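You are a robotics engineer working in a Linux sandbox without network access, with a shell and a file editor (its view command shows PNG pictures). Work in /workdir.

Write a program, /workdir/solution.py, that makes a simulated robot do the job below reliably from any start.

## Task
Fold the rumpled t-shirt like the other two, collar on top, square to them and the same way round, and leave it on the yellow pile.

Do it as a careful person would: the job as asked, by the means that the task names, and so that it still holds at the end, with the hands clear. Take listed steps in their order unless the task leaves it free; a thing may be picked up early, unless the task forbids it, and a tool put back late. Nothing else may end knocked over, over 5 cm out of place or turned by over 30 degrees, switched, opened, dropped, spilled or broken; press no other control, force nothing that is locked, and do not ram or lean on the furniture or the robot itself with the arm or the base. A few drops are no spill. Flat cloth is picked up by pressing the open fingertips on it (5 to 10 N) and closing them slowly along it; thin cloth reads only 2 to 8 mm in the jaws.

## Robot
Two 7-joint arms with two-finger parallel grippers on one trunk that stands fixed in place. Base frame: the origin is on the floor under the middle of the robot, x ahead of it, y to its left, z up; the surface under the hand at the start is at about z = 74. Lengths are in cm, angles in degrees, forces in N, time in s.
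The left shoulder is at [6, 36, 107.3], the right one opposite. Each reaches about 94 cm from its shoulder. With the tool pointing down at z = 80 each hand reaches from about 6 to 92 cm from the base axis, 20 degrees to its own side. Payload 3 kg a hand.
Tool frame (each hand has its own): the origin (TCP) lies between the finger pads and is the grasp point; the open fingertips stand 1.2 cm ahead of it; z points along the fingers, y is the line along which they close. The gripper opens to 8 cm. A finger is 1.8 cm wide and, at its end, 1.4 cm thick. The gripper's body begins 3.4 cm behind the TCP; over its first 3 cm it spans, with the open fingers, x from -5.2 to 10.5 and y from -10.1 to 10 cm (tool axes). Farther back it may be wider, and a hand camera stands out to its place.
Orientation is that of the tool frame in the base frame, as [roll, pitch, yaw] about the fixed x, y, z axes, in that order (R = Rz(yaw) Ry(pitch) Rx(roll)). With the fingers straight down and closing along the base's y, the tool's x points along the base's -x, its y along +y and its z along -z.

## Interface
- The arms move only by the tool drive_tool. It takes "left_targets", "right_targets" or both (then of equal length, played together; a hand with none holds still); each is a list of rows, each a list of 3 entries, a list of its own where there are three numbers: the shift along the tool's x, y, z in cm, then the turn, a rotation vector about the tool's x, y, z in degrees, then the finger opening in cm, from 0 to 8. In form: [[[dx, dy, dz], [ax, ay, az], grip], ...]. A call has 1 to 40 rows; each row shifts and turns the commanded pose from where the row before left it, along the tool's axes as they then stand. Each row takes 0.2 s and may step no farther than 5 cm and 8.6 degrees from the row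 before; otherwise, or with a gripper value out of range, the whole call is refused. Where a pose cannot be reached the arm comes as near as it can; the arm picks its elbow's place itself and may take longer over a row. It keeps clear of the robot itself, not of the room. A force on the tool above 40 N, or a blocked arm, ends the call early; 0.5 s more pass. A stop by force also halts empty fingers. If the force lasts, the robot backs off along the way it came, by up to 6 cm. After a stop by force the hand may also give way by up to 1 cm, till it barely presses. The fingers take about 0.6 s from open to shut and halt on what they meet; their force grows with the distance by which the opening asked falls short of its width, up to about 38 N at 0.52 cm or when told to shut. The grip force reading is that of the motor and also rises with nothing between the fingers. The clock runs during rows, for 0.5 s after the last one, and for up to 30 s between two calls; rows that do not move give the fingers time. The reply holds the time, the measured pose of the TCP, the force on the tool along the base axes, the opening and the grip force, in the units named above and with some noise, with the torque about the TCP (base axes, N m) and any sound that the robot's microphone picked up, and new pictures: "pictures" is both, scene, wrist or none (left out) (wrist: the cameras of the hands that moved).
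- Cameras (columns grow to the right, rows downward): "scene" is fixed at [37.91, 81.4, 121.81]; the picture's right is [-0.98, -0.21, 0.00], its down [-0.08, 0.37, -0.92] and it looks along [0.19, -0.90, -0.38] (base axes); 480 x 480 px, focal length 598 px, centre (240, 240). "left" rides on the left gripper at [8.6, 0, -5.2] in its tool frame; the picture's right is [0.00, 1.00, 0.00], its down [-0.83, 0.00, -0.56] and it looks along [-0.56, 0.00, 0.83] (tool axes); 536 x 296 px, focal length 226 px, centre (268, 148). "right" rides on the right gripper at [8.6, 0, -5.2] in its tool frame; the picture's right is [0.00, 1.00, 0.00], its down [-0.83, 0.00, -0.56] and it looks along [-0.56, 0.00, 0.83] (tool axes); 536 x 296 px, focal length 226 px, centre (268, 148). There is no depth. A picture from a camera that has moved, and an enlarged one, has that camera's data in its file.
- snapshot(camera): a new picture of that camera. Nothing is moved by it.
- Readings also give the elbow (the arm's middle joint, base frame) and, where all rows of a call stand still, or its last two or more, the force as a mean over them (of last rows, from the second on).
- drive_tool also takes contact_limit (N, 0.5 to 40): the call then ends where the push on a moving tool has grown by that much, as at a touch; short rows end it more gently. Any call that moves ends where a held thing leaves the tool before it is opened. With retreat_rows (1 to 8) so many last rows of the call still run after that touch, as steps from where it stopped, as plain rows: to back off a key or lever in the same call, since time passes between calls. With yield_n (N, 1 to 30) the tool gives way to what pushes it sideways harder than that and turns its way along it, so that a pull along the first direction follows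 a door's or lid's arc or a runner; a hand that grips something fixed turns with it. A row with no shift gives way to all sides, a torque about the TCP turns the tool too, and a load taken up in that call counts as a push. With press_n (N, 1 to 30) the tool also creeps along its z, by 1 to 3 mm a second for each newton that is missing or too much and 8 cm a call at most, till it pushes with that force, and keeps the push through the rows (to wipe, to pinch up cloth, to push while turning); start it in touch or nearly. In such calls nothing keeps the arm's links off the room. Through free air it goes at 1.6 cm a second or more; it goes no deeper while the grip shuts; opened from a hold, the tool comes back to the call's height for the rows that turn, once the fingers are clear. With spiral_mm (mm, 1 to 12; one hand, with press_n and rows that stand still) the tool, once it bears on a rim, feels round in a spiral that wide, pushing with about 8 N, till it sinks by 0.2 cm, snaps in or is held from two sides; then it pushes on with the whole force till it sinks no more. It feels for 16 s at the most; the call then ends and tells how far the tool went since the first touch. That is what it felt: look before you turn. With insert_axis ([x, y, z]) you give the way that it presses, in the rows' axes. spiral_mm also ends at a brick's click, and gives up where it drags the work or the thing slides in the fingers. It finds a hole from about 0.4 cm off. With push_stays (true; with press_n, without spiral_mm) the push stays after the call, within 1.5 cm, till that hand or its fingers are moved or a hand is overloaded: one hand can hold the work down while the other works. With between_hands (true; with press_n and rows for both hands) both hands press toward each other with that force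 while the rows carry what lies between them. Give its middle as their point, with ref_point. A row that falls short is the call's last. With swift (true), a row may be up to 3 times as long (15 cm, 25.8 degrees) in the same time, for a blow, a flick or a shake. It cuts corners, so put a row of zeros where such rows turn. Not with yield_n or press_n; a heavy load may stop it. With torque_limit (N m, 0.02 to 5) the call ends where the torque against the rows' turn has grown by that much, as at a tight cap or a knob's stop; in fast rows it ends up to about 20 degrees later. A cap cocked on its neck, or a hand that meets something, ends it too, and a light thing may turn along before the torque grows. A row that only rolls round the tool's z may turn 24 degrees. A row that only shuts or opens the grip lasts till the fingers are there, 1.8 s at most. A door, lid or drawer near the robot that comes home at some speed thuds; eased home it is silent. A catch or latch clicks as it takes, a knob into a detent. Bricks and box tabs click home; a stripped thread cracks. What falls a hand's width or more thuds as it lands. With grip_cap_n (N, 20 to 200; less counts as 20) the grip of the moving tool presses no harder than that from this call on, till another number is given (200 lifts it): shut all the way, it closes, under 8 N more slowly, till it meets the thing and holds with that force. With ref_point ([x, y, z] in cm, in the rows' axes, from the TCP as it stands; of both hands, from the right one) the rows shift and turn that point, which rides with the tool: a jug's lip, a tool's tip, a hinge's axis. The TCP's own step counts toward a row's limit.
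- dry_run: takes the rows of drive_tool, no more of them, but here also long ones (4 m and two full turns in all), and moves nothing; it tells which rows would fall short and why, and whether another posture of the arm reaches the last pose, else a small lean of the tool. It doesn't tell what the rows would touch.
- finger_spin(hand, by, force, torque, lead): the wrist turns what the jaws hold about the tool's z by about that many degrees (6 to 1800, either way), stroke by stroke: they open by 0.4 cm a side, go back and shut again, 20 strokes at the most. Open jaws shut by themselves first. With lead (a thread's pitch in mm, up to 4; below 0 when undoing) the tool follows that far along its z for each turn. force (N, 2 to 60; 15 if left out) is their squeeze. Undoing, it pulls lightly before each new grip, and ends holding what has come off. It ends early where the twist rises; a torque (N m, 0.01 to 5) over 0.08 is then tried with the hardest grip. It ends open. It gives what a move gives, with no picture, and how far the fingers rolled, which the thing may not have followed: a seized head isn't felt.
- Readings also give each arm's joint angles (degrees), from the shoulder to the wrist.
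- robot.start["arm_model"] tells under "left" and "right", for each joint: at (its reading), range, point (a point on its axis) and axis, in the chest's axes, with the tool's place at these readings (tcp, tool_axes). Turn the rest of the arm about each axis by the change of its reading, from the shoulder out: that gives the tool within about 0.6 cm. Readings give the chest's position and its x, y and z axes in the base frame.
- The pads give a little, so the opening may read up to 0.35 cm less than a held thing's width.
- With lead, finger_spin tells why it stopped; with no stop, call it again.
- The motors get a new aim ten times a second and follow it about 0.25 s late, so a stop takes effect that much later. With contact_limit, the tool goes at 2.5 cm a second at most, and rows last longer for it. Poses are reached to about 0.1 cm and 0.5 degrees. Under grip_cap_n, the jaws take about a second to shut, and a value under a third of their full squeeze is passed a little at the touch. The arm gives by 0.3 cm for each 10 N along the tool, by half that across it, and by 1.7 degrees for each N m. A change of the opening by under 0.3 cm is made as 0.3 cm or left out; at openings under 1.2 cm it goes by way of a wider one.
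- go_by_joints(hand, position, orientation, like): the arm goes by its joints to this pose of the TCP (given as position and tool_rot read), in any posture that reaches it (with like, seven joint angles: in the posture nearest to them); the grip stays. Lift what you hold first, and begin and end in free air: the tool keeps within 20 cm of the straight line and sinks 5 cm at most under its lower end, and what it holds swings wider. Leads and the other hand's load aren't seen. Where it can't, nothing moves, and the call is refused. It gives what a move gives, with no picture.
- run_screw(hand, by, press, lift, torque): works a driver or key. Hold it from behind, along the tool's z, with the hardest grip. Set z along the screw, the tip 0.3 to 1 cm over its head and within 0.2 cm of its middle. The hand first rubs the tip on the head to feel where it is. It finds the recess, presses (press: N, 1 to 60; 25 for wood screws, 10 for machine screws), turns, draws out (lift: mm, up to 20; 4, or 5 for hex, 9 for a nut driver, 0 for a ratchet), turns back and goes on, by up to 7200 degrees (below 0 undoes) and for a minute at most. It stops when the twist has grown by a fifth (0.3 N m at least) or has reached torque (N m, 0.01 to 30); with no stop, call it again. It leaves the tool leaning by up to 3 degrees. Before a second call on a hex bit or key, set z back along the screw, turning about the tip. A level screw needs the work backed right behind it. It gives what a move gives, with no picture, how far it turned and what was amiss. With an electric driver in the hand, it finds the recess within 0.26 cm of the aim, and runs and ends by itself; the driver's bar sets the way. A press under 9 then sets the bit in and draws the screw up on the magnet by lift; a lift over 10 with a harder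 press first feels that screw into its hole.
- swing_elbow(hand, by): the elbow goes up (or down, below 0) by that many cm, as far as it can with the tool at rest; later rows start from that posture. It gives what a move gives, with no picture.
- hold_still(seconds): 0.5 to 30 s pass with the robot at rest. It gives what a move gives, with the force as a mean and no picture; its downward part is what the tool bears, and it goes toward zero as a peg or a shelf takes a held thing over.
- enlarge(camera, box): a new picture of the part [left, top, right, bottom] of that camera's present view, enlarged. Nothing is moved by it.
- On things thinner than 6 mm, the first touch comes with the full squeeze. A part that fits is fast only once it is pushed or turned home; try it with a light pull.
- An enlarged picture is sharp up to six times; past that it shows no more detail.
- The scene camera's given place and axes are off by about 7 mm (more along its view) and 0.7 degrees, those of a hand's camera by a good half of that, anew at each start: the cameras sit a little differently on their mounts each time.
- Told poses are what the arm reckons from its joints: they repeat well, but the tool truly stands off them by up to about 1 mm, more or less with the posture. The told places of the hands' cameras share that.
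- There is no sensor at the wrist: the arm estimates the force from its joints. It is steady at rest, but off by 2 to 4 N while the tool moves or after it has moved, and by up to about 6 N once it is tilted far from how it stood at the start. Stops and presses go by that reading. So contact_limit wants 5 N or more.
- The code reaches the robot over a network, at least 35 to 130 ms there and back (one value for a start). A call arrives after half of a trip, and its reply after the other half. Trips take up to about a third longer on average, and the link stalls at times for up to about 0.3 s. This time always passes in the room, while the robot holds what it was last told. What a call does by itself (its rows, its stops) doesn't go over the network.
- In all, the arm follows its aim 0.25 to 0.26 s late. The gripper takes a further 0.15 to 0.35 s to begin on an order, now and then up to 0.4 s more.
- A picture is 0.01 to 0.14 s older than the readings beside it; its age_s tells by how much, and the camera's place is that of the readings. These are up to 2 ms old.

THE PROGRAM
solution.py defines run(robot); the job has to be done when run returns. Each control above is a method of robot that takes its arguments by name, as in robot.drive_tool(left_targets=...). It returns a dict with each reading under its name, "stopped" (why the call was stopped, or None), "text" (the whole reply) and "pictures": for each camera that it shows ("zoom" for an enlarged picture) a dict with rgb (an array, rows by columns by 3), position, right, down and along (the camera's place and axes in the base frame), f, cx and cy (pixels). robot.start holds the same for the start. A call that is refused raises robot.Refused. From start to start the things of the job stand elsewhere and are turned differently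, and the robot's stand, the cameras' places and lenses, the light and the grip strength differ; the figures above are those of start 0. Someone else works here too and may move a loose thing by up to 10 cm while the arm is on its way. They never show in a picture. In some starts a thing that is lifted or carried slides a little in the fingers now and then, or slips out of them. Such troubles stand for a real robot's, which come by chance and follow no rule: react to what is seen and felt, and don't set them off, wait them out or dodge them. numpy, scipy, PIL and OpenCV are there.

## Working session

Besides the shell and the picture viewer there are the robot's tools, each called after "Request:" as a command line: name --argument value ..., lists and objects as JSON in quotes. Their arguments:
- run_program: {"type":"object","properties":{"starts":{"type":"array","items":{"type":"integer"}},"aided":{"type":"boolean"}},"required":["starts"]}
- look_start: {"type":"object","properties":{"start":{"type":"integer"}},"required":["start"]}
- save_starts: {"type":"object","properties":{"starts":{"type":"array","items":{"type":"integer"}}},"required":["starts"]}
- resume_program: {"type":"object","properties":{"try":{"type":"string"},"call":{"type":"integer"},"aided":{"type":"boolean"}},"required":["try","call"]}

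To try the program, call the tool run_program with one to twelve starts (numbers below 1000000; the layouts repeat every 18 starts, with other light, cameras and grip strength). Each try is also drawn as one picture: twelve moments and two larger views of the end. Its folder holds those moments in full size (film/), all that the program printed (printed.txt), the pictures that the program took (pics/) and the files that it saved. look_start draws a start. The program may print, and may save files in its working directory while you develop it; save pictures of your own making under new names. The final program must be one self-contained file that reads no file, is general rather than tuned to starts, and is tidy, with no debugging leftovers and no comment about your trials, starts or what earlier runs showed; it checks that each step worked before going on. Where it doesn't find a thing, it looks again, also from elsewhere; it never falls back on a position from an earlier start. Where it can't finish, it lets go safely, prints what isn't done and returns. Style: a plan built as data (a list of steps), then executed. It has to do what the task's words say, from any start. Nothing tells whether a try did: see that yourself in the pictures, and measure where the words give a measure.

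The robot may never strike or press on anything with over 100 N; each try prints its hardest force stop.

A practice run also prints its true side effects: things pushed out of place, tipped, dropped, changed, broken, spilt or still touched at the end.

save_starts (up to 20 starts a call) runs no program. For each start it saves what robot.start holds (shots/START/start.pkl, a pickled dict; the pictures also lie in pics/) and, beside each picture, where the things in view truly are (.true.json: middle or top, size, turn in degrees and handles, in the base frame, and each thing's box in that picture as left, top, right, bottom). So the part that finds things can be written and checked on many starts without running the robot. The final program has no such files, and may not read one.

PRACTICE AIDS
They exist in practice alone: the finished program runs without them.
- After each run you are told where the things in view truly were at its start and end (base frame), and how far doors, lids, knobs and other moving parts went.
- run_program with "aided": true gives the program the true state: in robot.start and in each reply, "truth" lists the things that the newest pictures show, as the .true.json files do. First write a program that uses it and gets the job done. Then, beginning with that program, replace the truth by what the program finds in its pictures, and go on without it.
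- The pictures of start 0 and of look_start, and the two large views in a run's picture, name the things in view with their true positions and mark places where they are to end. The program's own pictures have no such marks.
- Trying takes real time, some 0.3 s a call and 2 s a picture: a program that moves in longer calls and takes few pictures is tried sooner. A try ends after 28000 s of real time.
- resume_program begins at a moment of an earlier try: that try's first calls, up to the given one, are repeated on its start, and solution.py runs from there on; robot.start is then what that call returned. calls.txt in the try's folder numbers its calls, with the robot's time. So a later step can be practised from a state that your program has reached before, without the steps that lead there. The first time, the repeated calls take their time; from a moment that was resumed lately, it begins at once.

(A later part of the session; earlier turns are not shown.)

View /workdir/view/starts0.png

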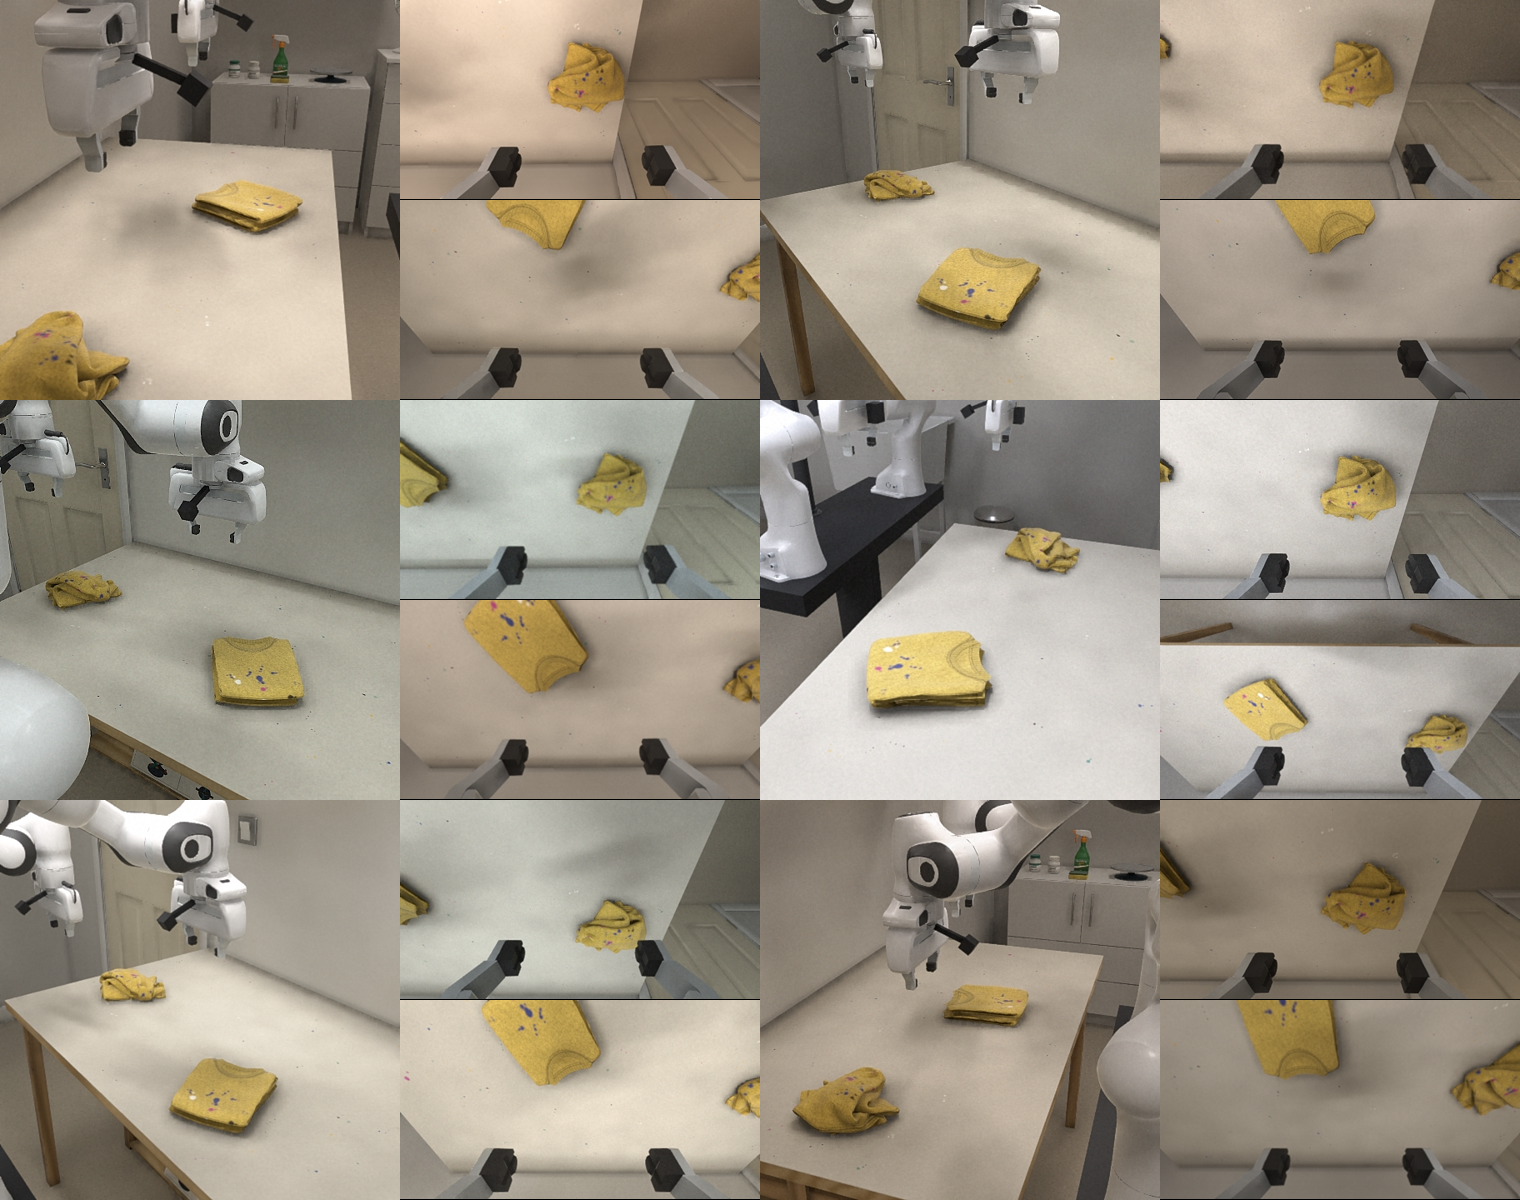

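View /workdir/view/starts1.png

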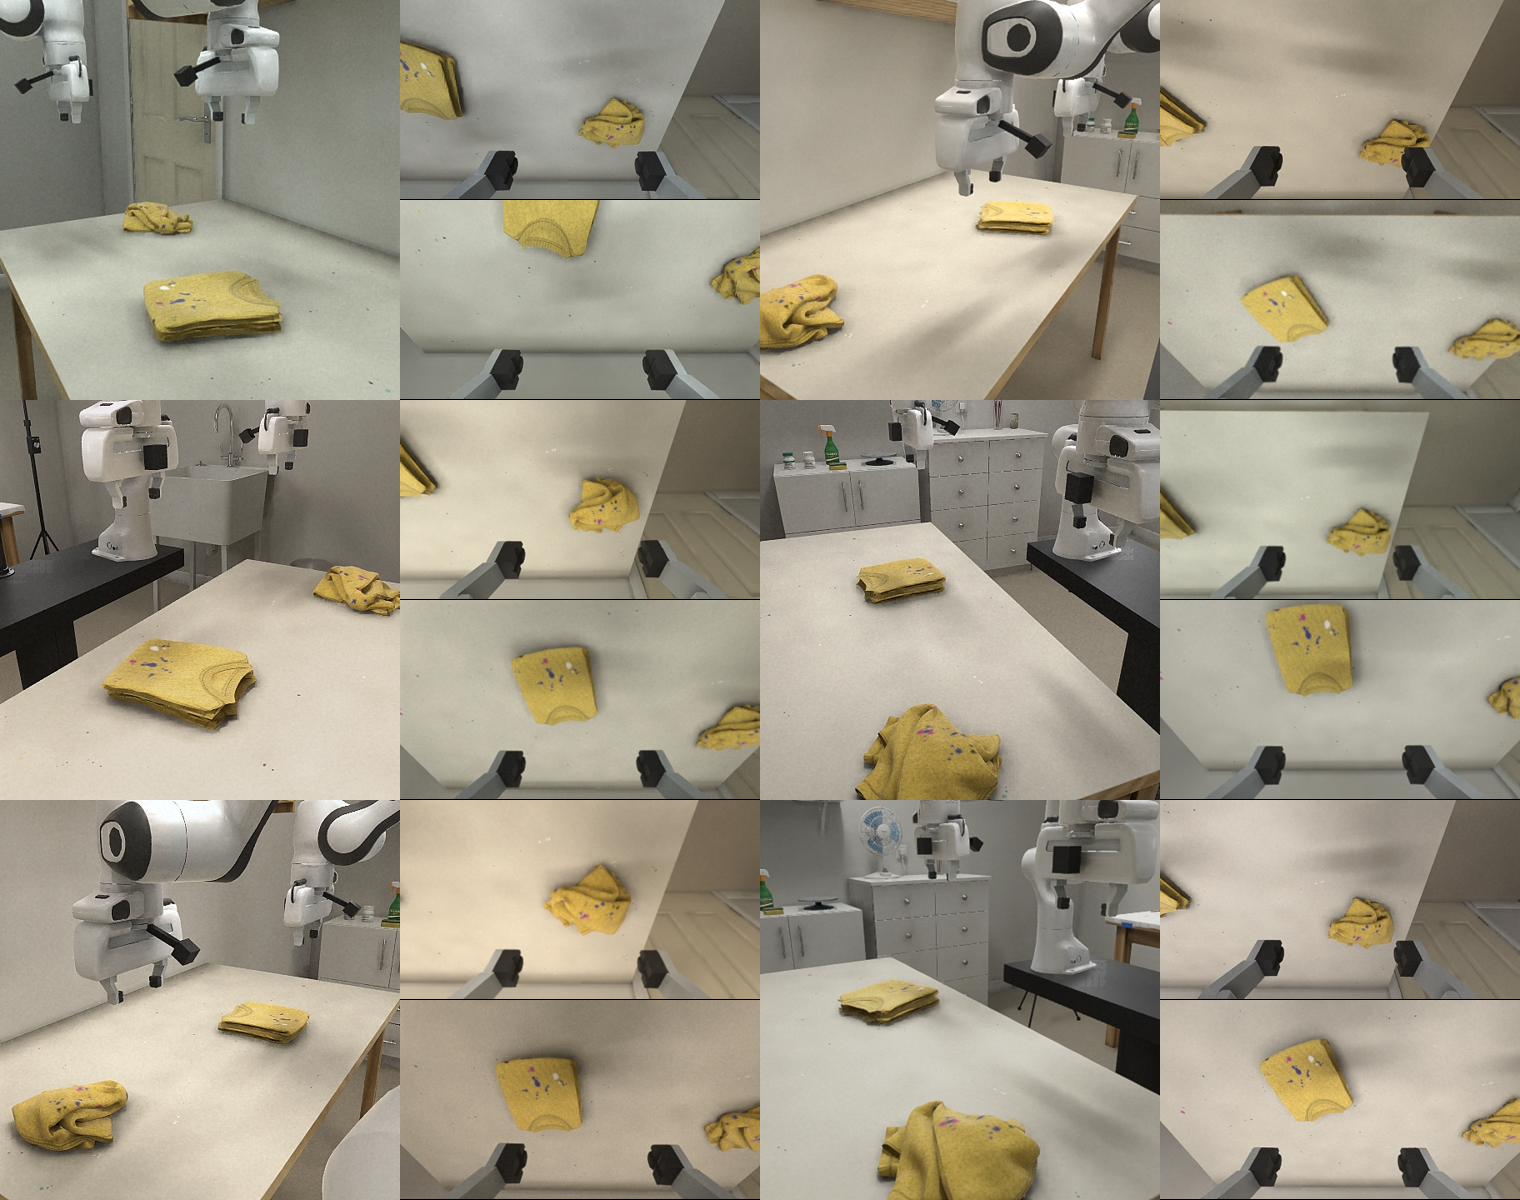

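View /workdir/view/starts2.png

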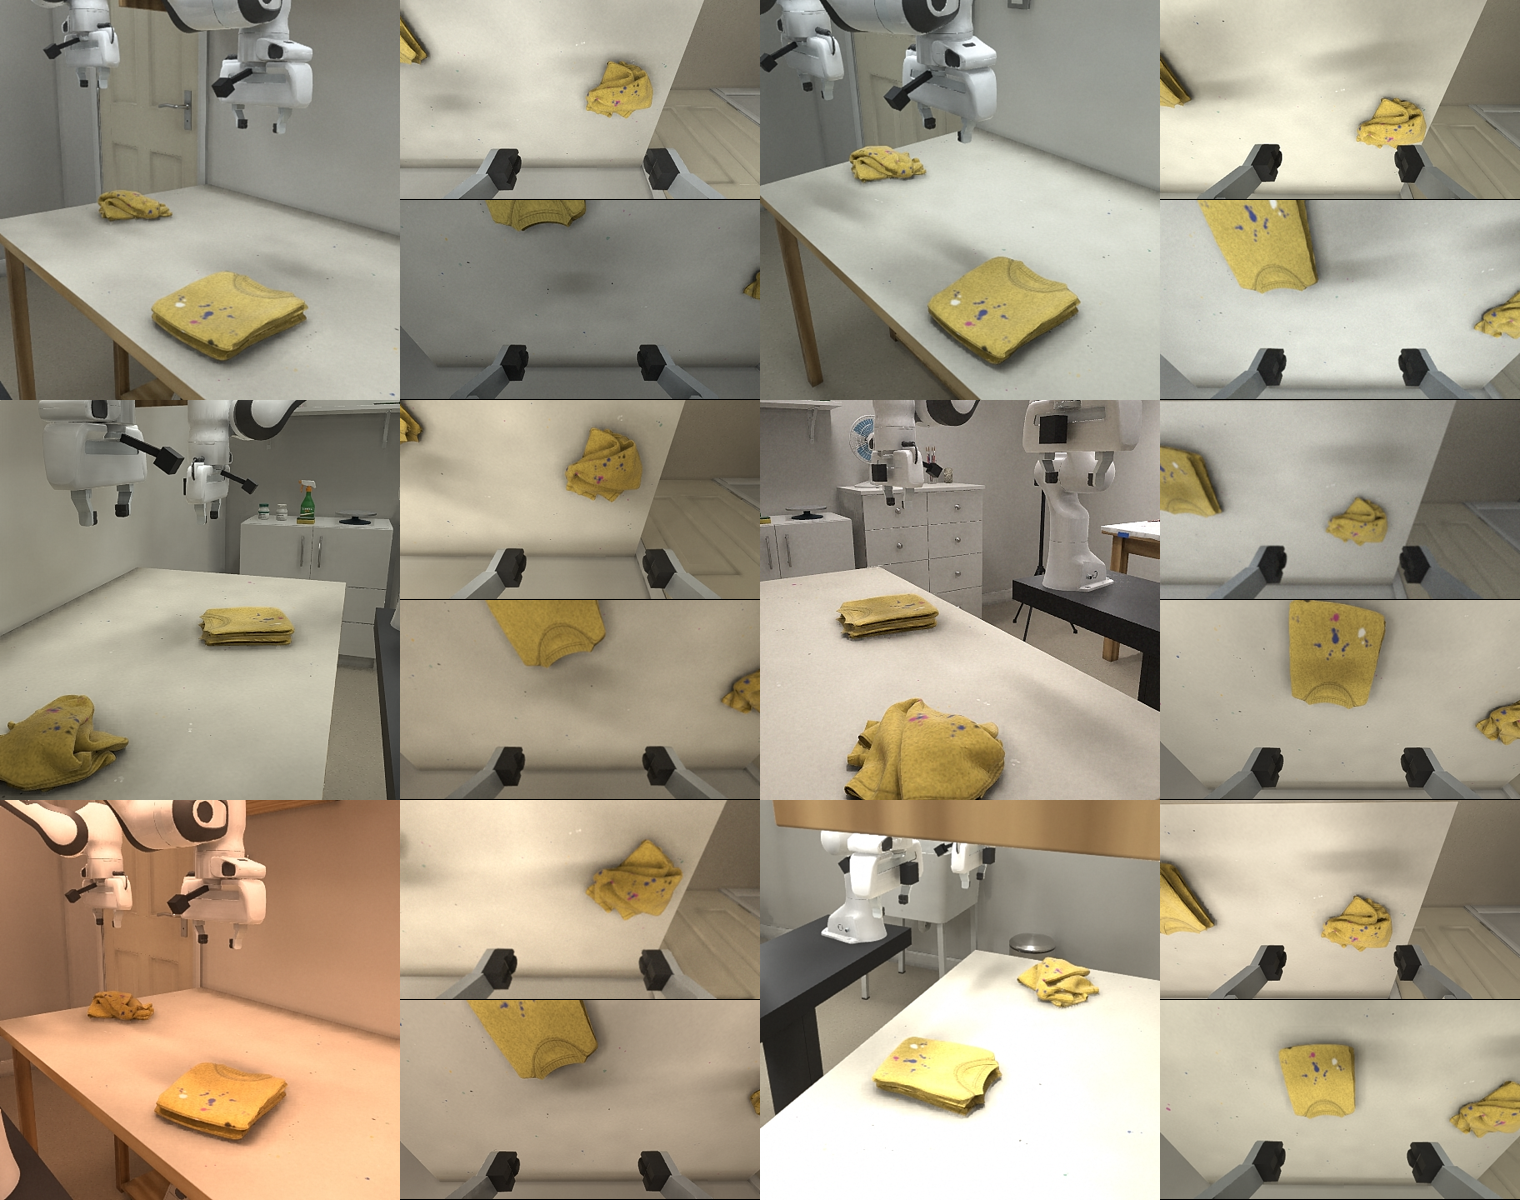

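```bash
mkdir -p /workdir/dev && cd /workdir && cat > dev/lib0.py <<'E'
import numpy as np, cv2, pickle, time
from scipy.spatial.transform import Rotation as Rot, Slerp
HANDS=('left','right')
def down(yaw=0., tilt=0., roll=0.):
    """fingers down; yaw about z; tilt>0 swings the fingers toward the hand's heading (+x at yaw 0)"""
    return Rot.from_euler('z',yaw,degrees=True)*Rot.from_euler('y',-tilt,degrees=True)*Rot.from_euler('x',roll,degrees=True)*Rot.from_matrix(np.diag([-1.,1,-1]))
class Bot:
    def __init__(s,robot):
        s.r=robot; s.last=dict(robot.start); s.n=0
        s.grip={h:(8.0 if s.last[h+'_grip_width']>7.5 else (0.0 if s.last[h+'_grip_width']<1.5 else s.last[h+'_grip_width'])) for h in HANDS}
    def pos(s,h): return np.array(s.last[h+'_position'],float)
    def rot(s,h): return Rot.from_euler('xyz',s.last[h+'_tool_rot'],degrees=True)
    def upd(s,rep):
        s.last.update(rep); return rep
    def rows(s,h,poses):
        p,R=s.pos(h),s.rot(h); out=[]
        for q,Q,g in poses:
            out.append([R.inv().apply(q-p).tolist(),(R.inv()*Q).as_rotvec(degrees=True).tolist(),float(g)])
            p,R=q,Q
        return out
    def play(s,poses,**kw):
        n=len(next(iter(poses.values())))
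        rep=None
        for i in range(0,n,40):
            a={h+'_targets':s.rows(h,[(s.pos(h),s.rot(h),0)][:0]+v)[i:i+40] for h,v in poses.items()} if i==0 else a0(i)
            if i==0:
                allr={h:s.rows(h,v) for h,v in poses.items()}
                a0=lambda i:{h+'_targets':allr[h][i:i+40] for h in allr}
            rep=s.upd(s.r.drive_tool(**a,**kw))
            if rep['stopped']: print('stopped:',rep['stopped']); break
        for h,v in poses.items(): s.grip[h]=v[-1][2]
        return rep
    def plan(s,goals,step=4.5,turn=8.):
        """goals: {hand:[(pos,rot,grip)...]} way points, same count per hand"""
        cur={h:(s.pos(h),s.rot(h),s.grip[h]) for h in goals}; out={h:[] for h in goals}
        for k in range(len(next(iter(goals.values())))):
            nx={}
            for h in goals:
                w=list(goals[h][k])+[None]*3
                nx[h]=(cur[h][0] if w[0] is None else np.array(w[0],float),cur[h][1] if w[1] is None else w[1],cur[h][2] if w[2] is None else w[2])
            n=max(1,*[int(np.ceil(max(np.linalg.norm(nx[h][0]-cur[h][0])/step,np.degrees((cur[h][1].inv()*nx[h][1]).magnitude())/turn))) for h in goals])
            for h in goals:
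                rv=(cur[h][1].inv()*nx[h][1]).as_rotvec()
                for i in range(1,n+1):
                    t=i/n
                    out[h].append((cur[h][0]+t*(nx[h][0]-cur[h][0]),cur[h][1]*Rot.from_rotvec(rv*t),nx[h][2]))
            cur=nx
        return out
    def go(s,step=4.5,turn=8.,kw={},**goals):
        goals={h:(v if isinstance(v,list) else [v]) for h,v in goals.items()}
        rep=s.play(s.plan(goals,step,turn),**kw)
        for h,v in goals.items():
            if v[-1][0] is not None:
                e=np.linalg.norm(s.pos(h)-np.array(v[-1][0]))
                if e>0.6: print('  off',h,round(e,1),s.pos(h),rep['text'][:300] if not rep['stopped'] else '')
        return rep
    def snap(s,cam,name=None):
        p=s.r.snapshot(camera=cam)['pictures'][cam]
        if name: pickle.dump(p,open(name+'.pkl','wb'))
        return p
    def zoom(s,cam,box,name=None):
        p=s.r.enlarge(camera=cam,box=box)['pictures']['zoom']
        if name: pickle.dump(p,open(name+'.pkl','wb'))
        return p
    def show(s,tag=''):
        L=s.last
        print(tag,'t',L['clock'],*[f"{h[0]} {L[h+'_position']} F{L[h+'_force']} w{L[h+'_grip_width']} g{L[h+'_finger_force']}" for h in HANDS])
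E
cat > dev/e1.py <<'E'
def run(robot):
    b=Bot(robot); t=time.time()
    print(robot.start.get('truth'))
    b.go(left=([62,30,112],down(0,-20)),right=([48,-29,100],down(0,-34)))
    print(time.time()-t)
    b.snap('left','l0'); b.snap('right','r0')
    b.zoom('right',[168,48,368,248],'r0z')
    b.zoom('left',[168,48,368,248],'l0z')
    print(time.time()-t)
    b.go(left=([55,25,125],down(0,50)),right=([55,-25,130],down(0,-25)))
    b.snap('left','l1'); b.snap('right','r1')
    b.go(left=([55,25,130],down(0,-25)),right=([55,-25,125],down(0,50)))
    b.snap('left','l2'); b.snap('right','r2')
    print(b.last['text'])
    print(time.time()-t)
E
cat dev/lib0.py dev/e1.py > solution.py
```

```text
(no output)
```

Request:
run_program --starts '[0]' --aided true

```text
start 0: the program ran to its end; ended at 9 s after 11 calls; force stops 1, the hardest at 40 N; side effects: none; picture: runs/002_start0/film.png
truly, at the start (base frame, cm): yellow pile top [52.2, -29.4, 78.0], turned -122.0 degrees; yellow t-shirt middle [70.3, 33.3, 76.2], its own corners (two of the hem, then the upper outer ends) [[75.0, 36.3, 74.3], [69.9, 32.7, 74.2], [66.2, 39.0, 74.1], [76.2, 22.5, 74.2]], the middle of its top edge [66.2, 29.2, 74.2], 22% lying open; yellow pile middle [51.5, -29.6, 77.1], turned -121.0 degrees; folded yellow t-shirt middle [52.4, -29.3, 75.0], turned -123.0 degrees
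truly, at the end (base frame, cm): yellow pile top [52.2, -29.4, 78.0], turned -122.0 degrees; yellow t-shirt middle [70.3, 33.3, 76.2], its own corners (two of the hem, then the upper outer ends) [[75.0, 36.3, 74.3], [69.9, 32.7, 74.2], [66.2, 39.0, 74.1], [76.2, 22.5, 74.2]], the middle of its top edge [66.2, 29.2, 74.2], 22% lying open
[{'name': 'yellow pile', 'top': [52.2, -29.4, 78.0], 'size': [25.0, 29.0], 'yaw': -122.0}, {'name': 'yellow t-shirt', 'centre': [70.3, 33.3, 76.2], 'corners': [[60.1, 28.8, 75.1], [77.4, 22.6, 74.5], [81.0, 36.5, 75.5], [68.7, 42.7, 75.7]], 'top_z': 80.5, 'own_corners': [[75.0, 36.3, 74.3], [69.9, 32.7, 74.2], [66.2, 39.0, 74.1], [76.2, 22.5, 74.2]], 'lies_open': 0.22, 'neck': [66.2, 29.2, 74.2]}, {'name': 'yellow pile', 'centre': [51.5, -29.6, 77.1], 'size': [18.9, 22.9, 2.1], 'yaw': -121.0, 'tilt': 0, 'foot_top_z': [76.1, 78.2]}, {'name': 'folded yellow t-shirt', 'centre': [52.4, -29.3, 75.0], 'size': [18.9, 22.9, 2.1], 'yaw': -123.0, 'tilt': 0, 'foot_top_z': [73.8, 76.2]}]
stopped: stopped in row 5 (left hand): the force on the tool passed its limit at 40 N (the readings are from after the stop); the commanded pose is now the measured one
  off right 1.1 [ 48.78 -28.53 100.62] 
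2.1816675662994385
4.965821743011475
clock: 8.7
left_position: [54.9, 25.04, 130.06]
left_tool_rot: [179.8, -24.8, 179.9]
left_force: [-0.5, 0.6, 0.6]
left_moment: [0.02, -0.19, 0.04]
left_grip_width: 8.0
left_finger_force: 0.1
left_joint angles: [6.5, 12.2, 4.8, 65.9, 4.3, 126.3, 13.1]
left_elbow: [20.6, 33.59, 136.41]
right_position: [54.99, -25.0, 125.12]
right_tool_rot: [-179.7, 50.2, -179.6]
right_force: [0.1, 1.6, 0.4]
right_moment: [-0.37, -0.16, -0.14]
right_grip_width: 8.0
right_finger_force: 0.0
right_joint angles: [2.5, -32.8, 9.6, 143.5, -13.6, 20.2, 23.2]
right_elbow: [-4.32, -35.1, 138.31]
left joints allow a turn about the tool's z of: [220.0, -110.0]
right joints allow a turn about the tool's z of: [150.0, -270.0]
chest position: [0.01, -0.01, 107.3]
chest axes: [[1.0, 0.0, 0.0], [0.0, 1.0, 0.0], [0.0, 0.0, 1.0]]
stops so far: 1, the hardest at 40 N
14.552885055541992
```

View /workdir/runs/002_start0/film.png

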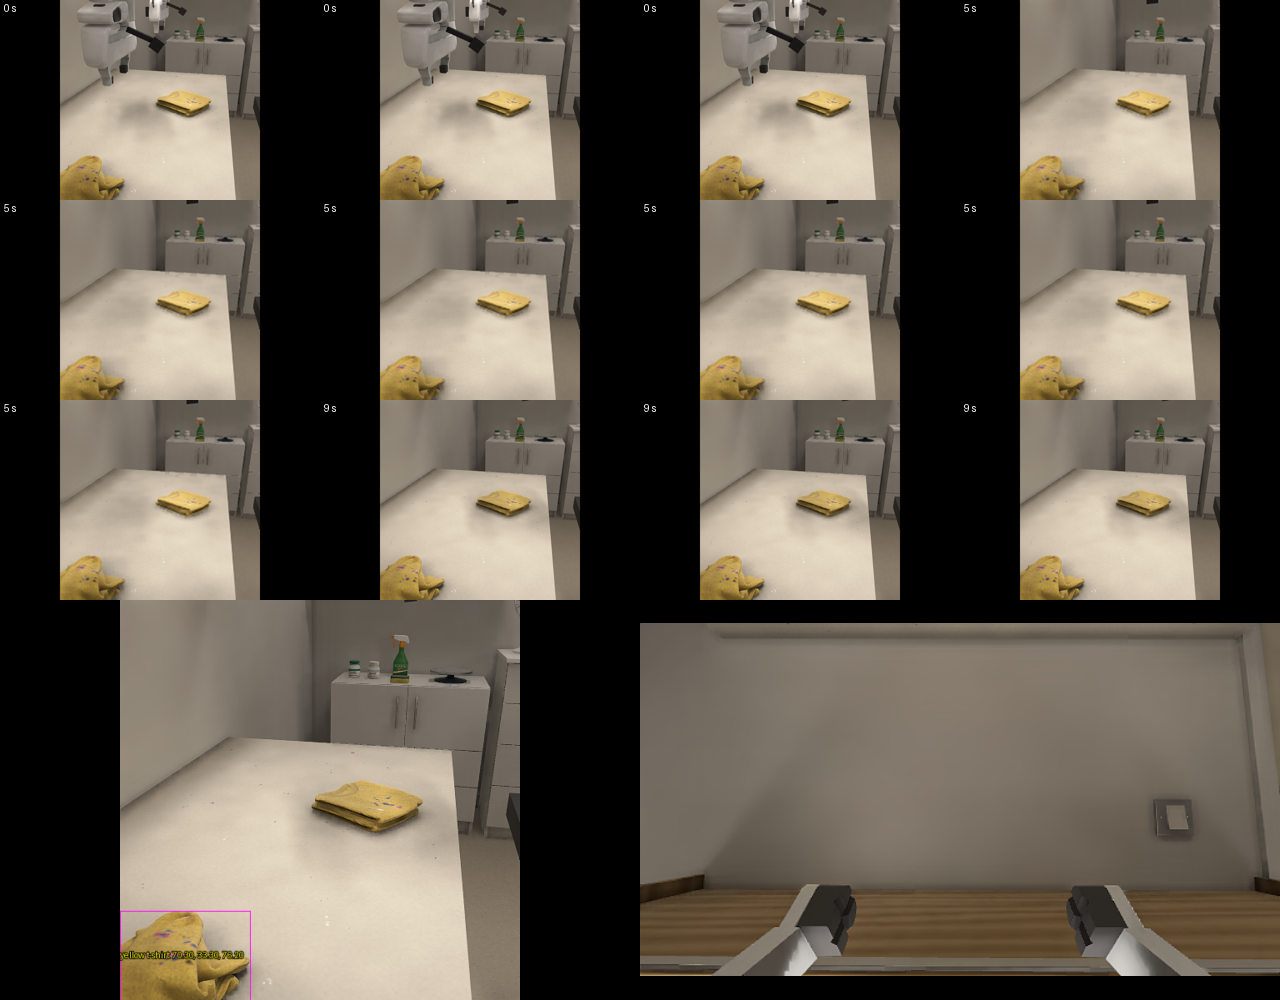

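```bash
cd /workdir; ls -R runs; cat runs/002_start0/calls.txt | cut -c1-400
```

```text
runs:
002_start0

runs/002_start0:
calls.txt
film
film.png
l0.pkl
l0z.pkl
l1.pkl
l2.pkl
pics
printed.txt
r0.pkl
r0z.pkl
r1.pkl
r2.pkl
solution.py

runs/002_start0/film:
00_0s.png
01_0s.png
02_0s.png
03_5s.png
04_5s.png
05_5s.png
06_5s.png
07_5s.png
08_5s.png
09_9s.png
10_9s.png
11_9s.png

runs/002_start0/pics:
000_left.json
000_left.png
000_right.json
000_right.png
000_scene.json
000_scene.png
002_left.json
002_left.png
003_right.json
003_right.png
004_zoom.json
004_zoom.png
005_zoom.json
005_zoom.png
007_left.json
007_left.png
009_right.json
009_right.png
011_left.json
011_left.png
012_right.json
012_right.png
1 1.8 s drive_tool
2 1.9 s snapshot
3 2.1 s snapshot
4 2.3 s enlarge
5 2.4 s enlarge
6 5.0 s drive_tool
7 5.1 s snapshot
8 5.3 s snapshot
9 8.7 s drive_tool
10 8.8 s snapshot
11 9.0 s snapshot
```

```bash
cd /workdir; cat > dev/mont.py <<'E'
import sys,glob
from PIL import Image, ImageDraw
def mont(files,out,cols=3,w=536):
    ims=[]
    for f in files:
        im=Image.open(f).convert('RGB'); h=int(im.height*w/im.width); im=im.resize((w,h),Image.LANCZOS)
        ImageDraw.Draw(im).text((3,3),f.split('/')[-1],fill=(255,0,0)); ims.append(im)
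    rows=[ims[i:i+cols] for i in range(0,len(ims),cols)]
    W=Image.new('RGB',(cols*w,sum(max(i.height for i in r) for r in rows)));y=0
    for r in rows:
        for j,i in enumerate(r): W.paste(i,(j*w,y))
        y+=max(i.height for i in r)
    W.save(out)
if __name__=='__main__':
    mont(sys.argv[3:],'/workdir/view/m.png',int(sys.argv[1]),int(sys.argv[2]))
E
python3 dev/mont.py 2 700 $(ls runs/002_start0/pics/*.png | grep -v 000_); cat runs/002_start0/pics/00[2-5]*.json
```

```text
{"position": [55.22, 30.12, 119.42], "right": [-0.0013, 1.0, -0.0041], "down": [0.9619, 0.0024, 0.2736], "along": [0.2736, -0.0036, -0.9619], "f": 226.3, "cx": 268.0, "cy": 148.0, "age_s": 0.034}{"position": [44.25, -28.52, 109.6], "right": [0.0038, 1.0, 0.0001], "down": [0.9988, -0.0038, 0.048], "along": [0.048, -0.0002, -0.9989], "f": 226.3, "cx": 268.0, "cy": 148.0, "age_s": 0.041}{"position": [44.26, -28.51, 109.61], "right": [0.0036, 1.0, -0.0], "down": [0.9989, -0.0036, 0.048], "along": [0.048, -0.0002, -0.9989], "f": 334.9, "cx": 268.0, "cy": 148.0, "age_s": 0.024}{"position": [55.21, 30.11, 119.4], "right": [-0.0014, 1.0, -0.004], "down": [0.962, 0.0025, 0.2731], "along": [0.2731, -0.0035, -0.962], "f": 334.9, "cx": 268.0, "cy": 148.0, "age_s": 0.051}
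```

View /workdir/view/m.png

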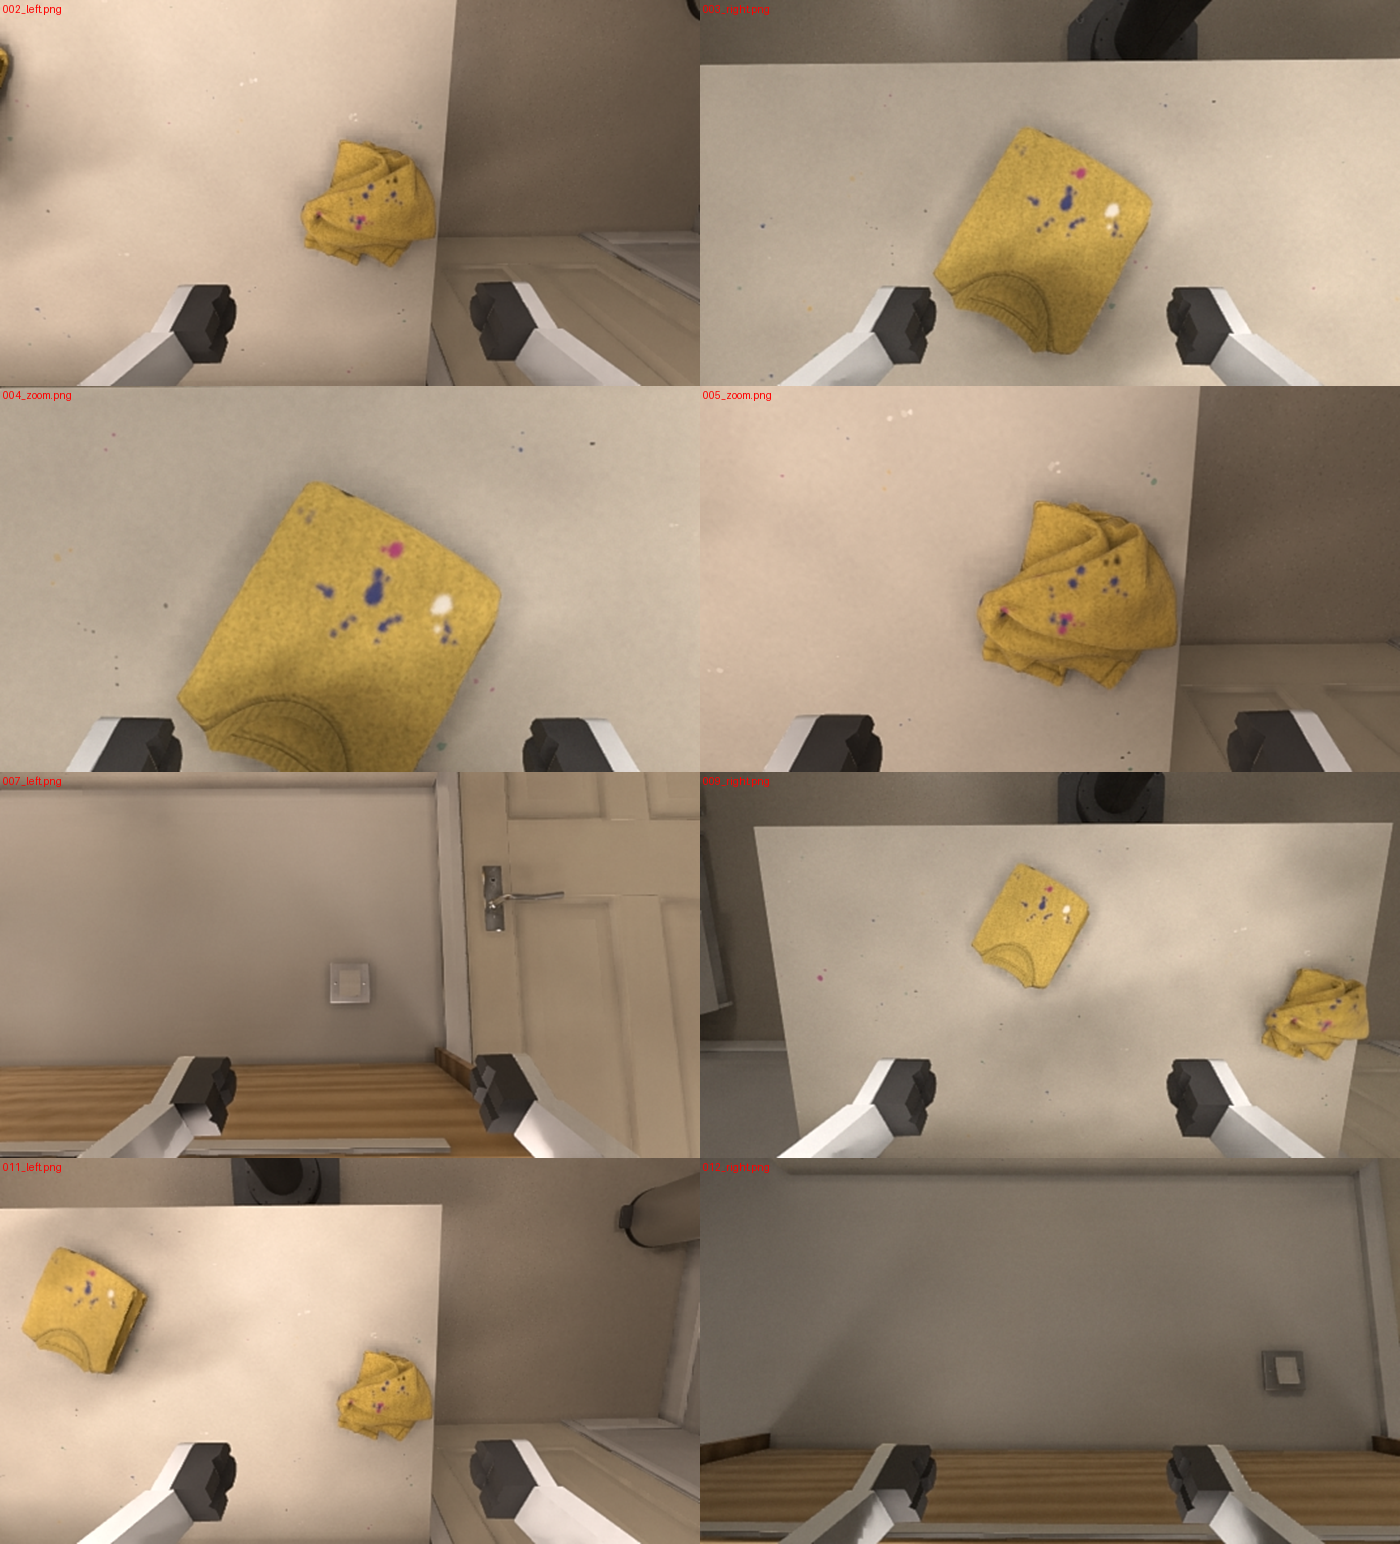

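```bash
cd /workdir; cat > dev/geo.py <<'E'
import numpy as np, pickle, json, cv2
def load(f):
    if f.endswith('.pkl'): return pickle.load(open(f,'rb'))
    p=json.load(open(f[:-4]+'.json')); p['rgb']=cv2.imread(f)[:,:,::-1].copy(); return p
def ray(p,u,v):
    return np.array(p['along'])+np.array(p['right'])*(u-p['cx'])/p['f']+np.array(p['down'])*(v-p['cy'])/p['f']
def hit(p,u,v,ax=2,val=74.):
    d=ray(p,u,v); o=np.array(p['position']); return o+d*(val-o[ax])/d[ax]
def proj(p,P):
    d=np.asarray(P,float)-np.array(p['position']); z=d@np.array(p['along'])
    return np.stack([p['cx']+p['f']*(d@np.array(p['right']))/z,p['cy']+p['f']*(d@np.array(p['down']))/z],-1)
E
python3 - <<'E'
import sys; sys.path.insert(0,'dev')
from geo import *
np.set_printoptions(precision=1,suppress=True)
k=536/700
p=load('runs/002_start0/pics/009_right.png')
for u,v in [(755-700,827-772),(1392-700,823-772)]: print(hit(p,u*k,v*k))
p=load('runs/002_start0/pics/000_left.png'); print('far corner',hit(p,317,243))
for f in ['007_left','012_right']:
    p=load(f'runs/002_start0/pics/{f}.png'); print(p['position'],p['along'])
    col=p['rgb'][:,268].astype(int); 
    for v in range(210,296,3): print(v,col[v],hit(p,268,v,0,105), hit(p,268,v,2,140))
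E
```

```text
[ 30.8 -85.7  74. ]
[30.2 45.  74. ]
far corner [109.2  45.2  74. ]
[45.41, 25.02, 121.72] [0.9945, 0.0021, -0.105]
210 [118 101  86] [105.   25.2 131.5] [157.1  25.4 140. ]
213 [116 100  85] [105.   25.2 132.2] [149.1  25.3 140. ]
216 [114  98  83] [105.   25.2 133. ] [142.2  25.3 140. ]
219 [102  87  74] [105.   25.2 133.7] [136.1  25.3 140. ]
222 [91 75 60] [105.   25.2 134.5] [130.8  25.3 140. ]
225 [108  81  54] [105.   25.2 135.2] [126.1  25.3 140. ]
228 [107  78  49] [105.   25.2 136. ] [121.9  25.3 140. ]
231 [113  82  51] [105.   25.2 136.7] [118.1  25.3 140. ]
234 [126  95  62] [105.   25.2 137.4] [114.7  25.3 140. ]
237 [116  85  54] [105.   25.2 138.2] [111.6  25.2 140. ]
240 [119  88  56] [105.   25.2 138.9] [108.8  25.2 140. ]
243 [111  80  47] [105.   25.2 139.6] [106.2  25.2 140. ]
246 [125  94  60] [105.   25.2 140.4] [103.8  25.2 140. ]
249 [130  98  64] [105.   25.2 141.1] [101.6  25.2 140. ]
252 [125  93  58] [105.   25.2 141.8] [ 99.6  25.2 140. ]
255 [117  85  52] [105.   25.2 142.6] [ 97.7  25.2 140. ]
258 [114  82  48] [105.   25.2 143.3] [ 95.9  25.2 140. ]
261 [129  96  62] [105.   25.2 144. ] [ 94.3  25.2 140. ]
264 [130  98  63] [105.   25.2 144.7] [ 92.8  25.2 140. ]
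267 [127  94  59] [105.   25.2 145.4] [ 91.3  25.2 140. ]
270 [114  82  48] [105.   25.2 146.2] [ 90.   25.2 140. ]
273 [122  90  55] [105.   25.3 146.9] [ 88.7  25.2 140. ]
276 [128  95  60] [105.   25.3 147.6] [ 87.5  25.2 140. ]
279 [118  86  54] [105.   25.3 148.3] [ 86.4  25.2 140. ]
282 [143 122 102] [105.   25.3 149. ] [ 85.3  25.2 140. ]
285 [143 125 105] [105.   25.3 149.7] [ 84.3  25.2 140. ]
288 [128 111  97] [105.   25.3 150.4] [ 83.4  25.2 140. ]
291 [115 101  90] [105.   25.3 151.1] [ 82.5  25.2 140. ]
294 [96 71 43] [105.   25.3 151.8] [ 81.6  25.2 140. ]
[45.56, -25.07, 121.87] [0.9952, 0.0047, -0.098]
210 [108  97  83] [105.  -24.7 132. ] [151.7 -24.5 140. ]
213 [106  95  83] [105.  -24.7 132.8] [144.3 -24.5 140. ]
216 [104  93  81] [105.  -24.7 133.5] [138.  -24.5 140. ]
219 [94 85 73] [105.  -24.7 134.3] [132.4 -24.6 140. ]
222 [83 70 59] [105.  -24.7 135. ] [127.4 -24.6 140. ]
225 [89 70 47] [105.  -24.7 135.8] [123.1 -24.6 140. ]
228 [105  84  58] [105.  -24.7 136.5] [119.1 -24.6 140. ]
231 [105  81  53] [105.  -24.7 137.3] [115.6 -24.6 140. ]
234 [103  82  54] [105.  -24.7 138. ] [112.4 -24.7 140. ]
237 [95 72 46] [105.  -24.7 138.7] [109.4 -24.7 140. ]
240 [105  81  53] [105.  -24.7 139.5] [106.8 -24.7 140. ]
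243 [95 71 45] [105.  -24.7 140.2] [104.3 -24.7 140. ]
246 [109  85  56] [105.  -24.7 140.9] [102.1 -24.7 140. ]
249 [98 75 49] [105.  -24.7 141.7] [100.  -24.7 140. ]
252 [98 74 47] [105.  -24.7 142.4] [ 98.  -24.7 140. ]
255 [105  81  54] [105.  -24.7 143.1] [ 96.2 -24.7 140. ]
258 [96 73 46] [105.  -24.7 143.9] [ 94.6 -24.8 140. ]
261 [92 69 42] [105.  -24.7 144.6] [ 93.  -24.8 140. ]
264 [97 75 47] [105.  -24.7 145.3] [ 91.5 -24.8 140. ]
267 [104  82  53] [105.  -24.7 146. ] [ 90.2 -24.8 140. ]
270 [98 73 46] [105.  -24.7 146.7] [ 88.9 -24.8 140. ]
273 [91 68 41] [105.  -24.7 147.5] [ 87.7 -24.8 140. ]
276 [94 71 45] [105.  -24.7 148.2] [ 86.5 -24.8 140. ]
279 [97 76 51] [105.  -24.7 148.9] [ 85.5 -24.8 140. ]
282 [115 103  86] [105.  -24.7 149.6] [ 84.4 -24.8 140. ]
285 [116 104  86] [105.  -24.7 150.3] [ 83.5 -24.8 140. ]
288 [86 78 66] [105.  -24.7 151. ] [ 82.5 -24.8 140. ]
291 [92 81 71] [105.  -24.7 151.7] [ 81.7 -24.8 140. ]
294 [83 60 34] [105.  -24.7 152.4] [ 80.8 -24.8 140. ]
```

```bash
cd /workdir && cat >> dev/lib0.py <<'E'
def truth(rep):
    for t in rep.get('truth') or []:
        if 'own_corners' in t: print('   TRUE',{k:t[k] for k in ('centre','own_corners','neck','lies_open','top_z')})
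def pinch(b,h,xy,yaw=0,opening=4.,z0=80,press=7):
    b.go(**{h:([*xy,z0+4],down(yaw),opening)})
    b.go(**{h:([*xy,74.5],down(yaw),opening)},step=1.,kw=dict(contact_limit=5)); b.show('touch')
    rows=[[[0,0,0],[0,0,0],opening]]*3+[[[0,0,0],[0,0,0],float(g)] for g in np.linspace(opening,0,8)]+[[[0,0,0],[0,0,0],0]]*3
    b.upd(b.r.drive_tool(**{h+'_targets':rows},press_n=press)); b.grip[h]=0; b.show('pinched')
E
cat > dev/e1.py <<'E'
def run(robot):
    b=Bot(robot); t=time.time()
    pinch(b,'left',[75.5,24],0,4.,80)
    print(time.time()-t)
    b.go(left=([70,22,100],down(0)),right=([45,-35,105],down(90,50)))
    b.show(); truth(robot.snapshot(camera='right'))
    b.go(left=[([48,15,112],down(0)),([48,15,140],down(0))])
    b.show(); truth(robot.snapshot(camera='right')); b.snap('scene'); b.snap('left')
    print(time.time()-t)
E
cat dev/lib0.py dev/e1.py > solution.py
```

```text
(no output)
```

Request:
run_program --starts '[0]' --aided true

```text
start 0: the program ran to its end; ended at 21 s after 9 calls; force stops 0; side effects: smock is still touched; picture: runs/003_start0/film.png
truly, at the start (base frame, cm): yellow pile top [52.2, -29.4, 78.0], turned -122.0 degrees; yellow t-shirt middle [70.3, 33.3, 76.2], its own corners (two of the hem, then the upper outer ends) [[75.0, 36.3, 74.3], [69.9, 32.7, 74.2], [66.2, 39.0, 74.1], [76.2, 22.5, 74.2]], the middle of its top edge [66.2, 29.2, 74.2], 22% lying open; yellow pile middle [51.5, -29.6, 77.1], turned -121.0 degrees; folded yellow t-shirt middle [52.4, -29.3, 75.0], turned -123.0 degrees
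truly, at the end (base frame, cm): yellow pile top [52.2, -29.4, 78.0], turned -122.0 degrees; yellow t-shirt middle [46.3, 16.2, 124.6], its own corners (two of the hem, then the upper outer ends) [[49.2, 12.8, 122.6], [45.1, 14.4, 114.4], [47.9, 20.7, 106.7], [54.7, 19.1, 122.3]], the middle of its top edge [39.8, 10.3, 114.5], 12% lying open; yellow pile middle [51.5, -29.6, 77.1], turned -121.0 degrees; folded yellow t-shirt middle [52.4, -29.3, 75.0], turned -123.0 degrees
stopped: stopped in row 10 (left hand): the force on the tool changed by as much as was asked; the commanded pose now lies on the row's line, as far along as the tool got
  off left 1.9 [75.57 24.   76.37] 
touch t 7.0 l [75.57, 24.0, 76.37] F[0.2, -1.0, 3.3] w4.0 g0.8 r [61.35, -21.0, 110.7] F[-0.5, -0.5, -0.8] w8.0 g0.1
pinched t 13.0 l [75.63, 24.08, 76.23] F[0.5, -0.3, 7.5] w0.28 g37.9 r [61.36, -20.99, 110.7] F[-0.2, -0.4, -0.4] w8.0 g0.1
81.96614241600037
 t 16.4 l [70.03, 21.95, 99.79] F[0.7, -1.2, -0.4] w0.25 g37.7 r [44.97, -35.04, 105.0] F[0.3, 0.1, 1.5] w8.0 g0.1
   TRUE {'centre': [68.3, 24.5, 85.2], 'own_corners': [[70.5, 20.6, 82.3], [66.4, 23.2, 74.5], [69.0, 34.6, 74.1], [78.0, 24.4, 82.5]], 'neck': [61.7, 21.4, 74.5], 'lies_open': 0.17, 'top_z': 100.0}
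 t 20.6 l [48.0, 15.23, 139.9] F[1.2, -0.1, -0.1] w0.25 g38.4 r [44.99, -35.02, 104.99] F[-0.2, -0.8, 0.5] w8.0 g0.2
   TRUE {'centre': [46.5, 16.4, 124.6], 'own_corners': [[49.2, 12.9, 122.6], [45.2, 14.9, 114.3], [48.9, 21.6, 106.9], [55.1, 18.8, 122.4]], 'neck': [39.8, 10.9, 114.3], 'lies_open': 0.12, 'top_z': 140.0}
142.92663621902466
```

```bash
cd /workdir; python3 dev/mont.py 2 700 $(ls runs/003_start0/pics/*.png | grep -v 000_); cat runs/003_start0/calls.txt
```

```text
1 2.8 s drive_tool
2 7.0 s drive_tool
3 13.0 s drive_tool
4 16.4 s drive_tool
5 16.6 s snapshot
6 20.6 s drive_tool
7 20.7 s snapshot
8 20.9 s snapshot
9 21.0 s snapshot
```

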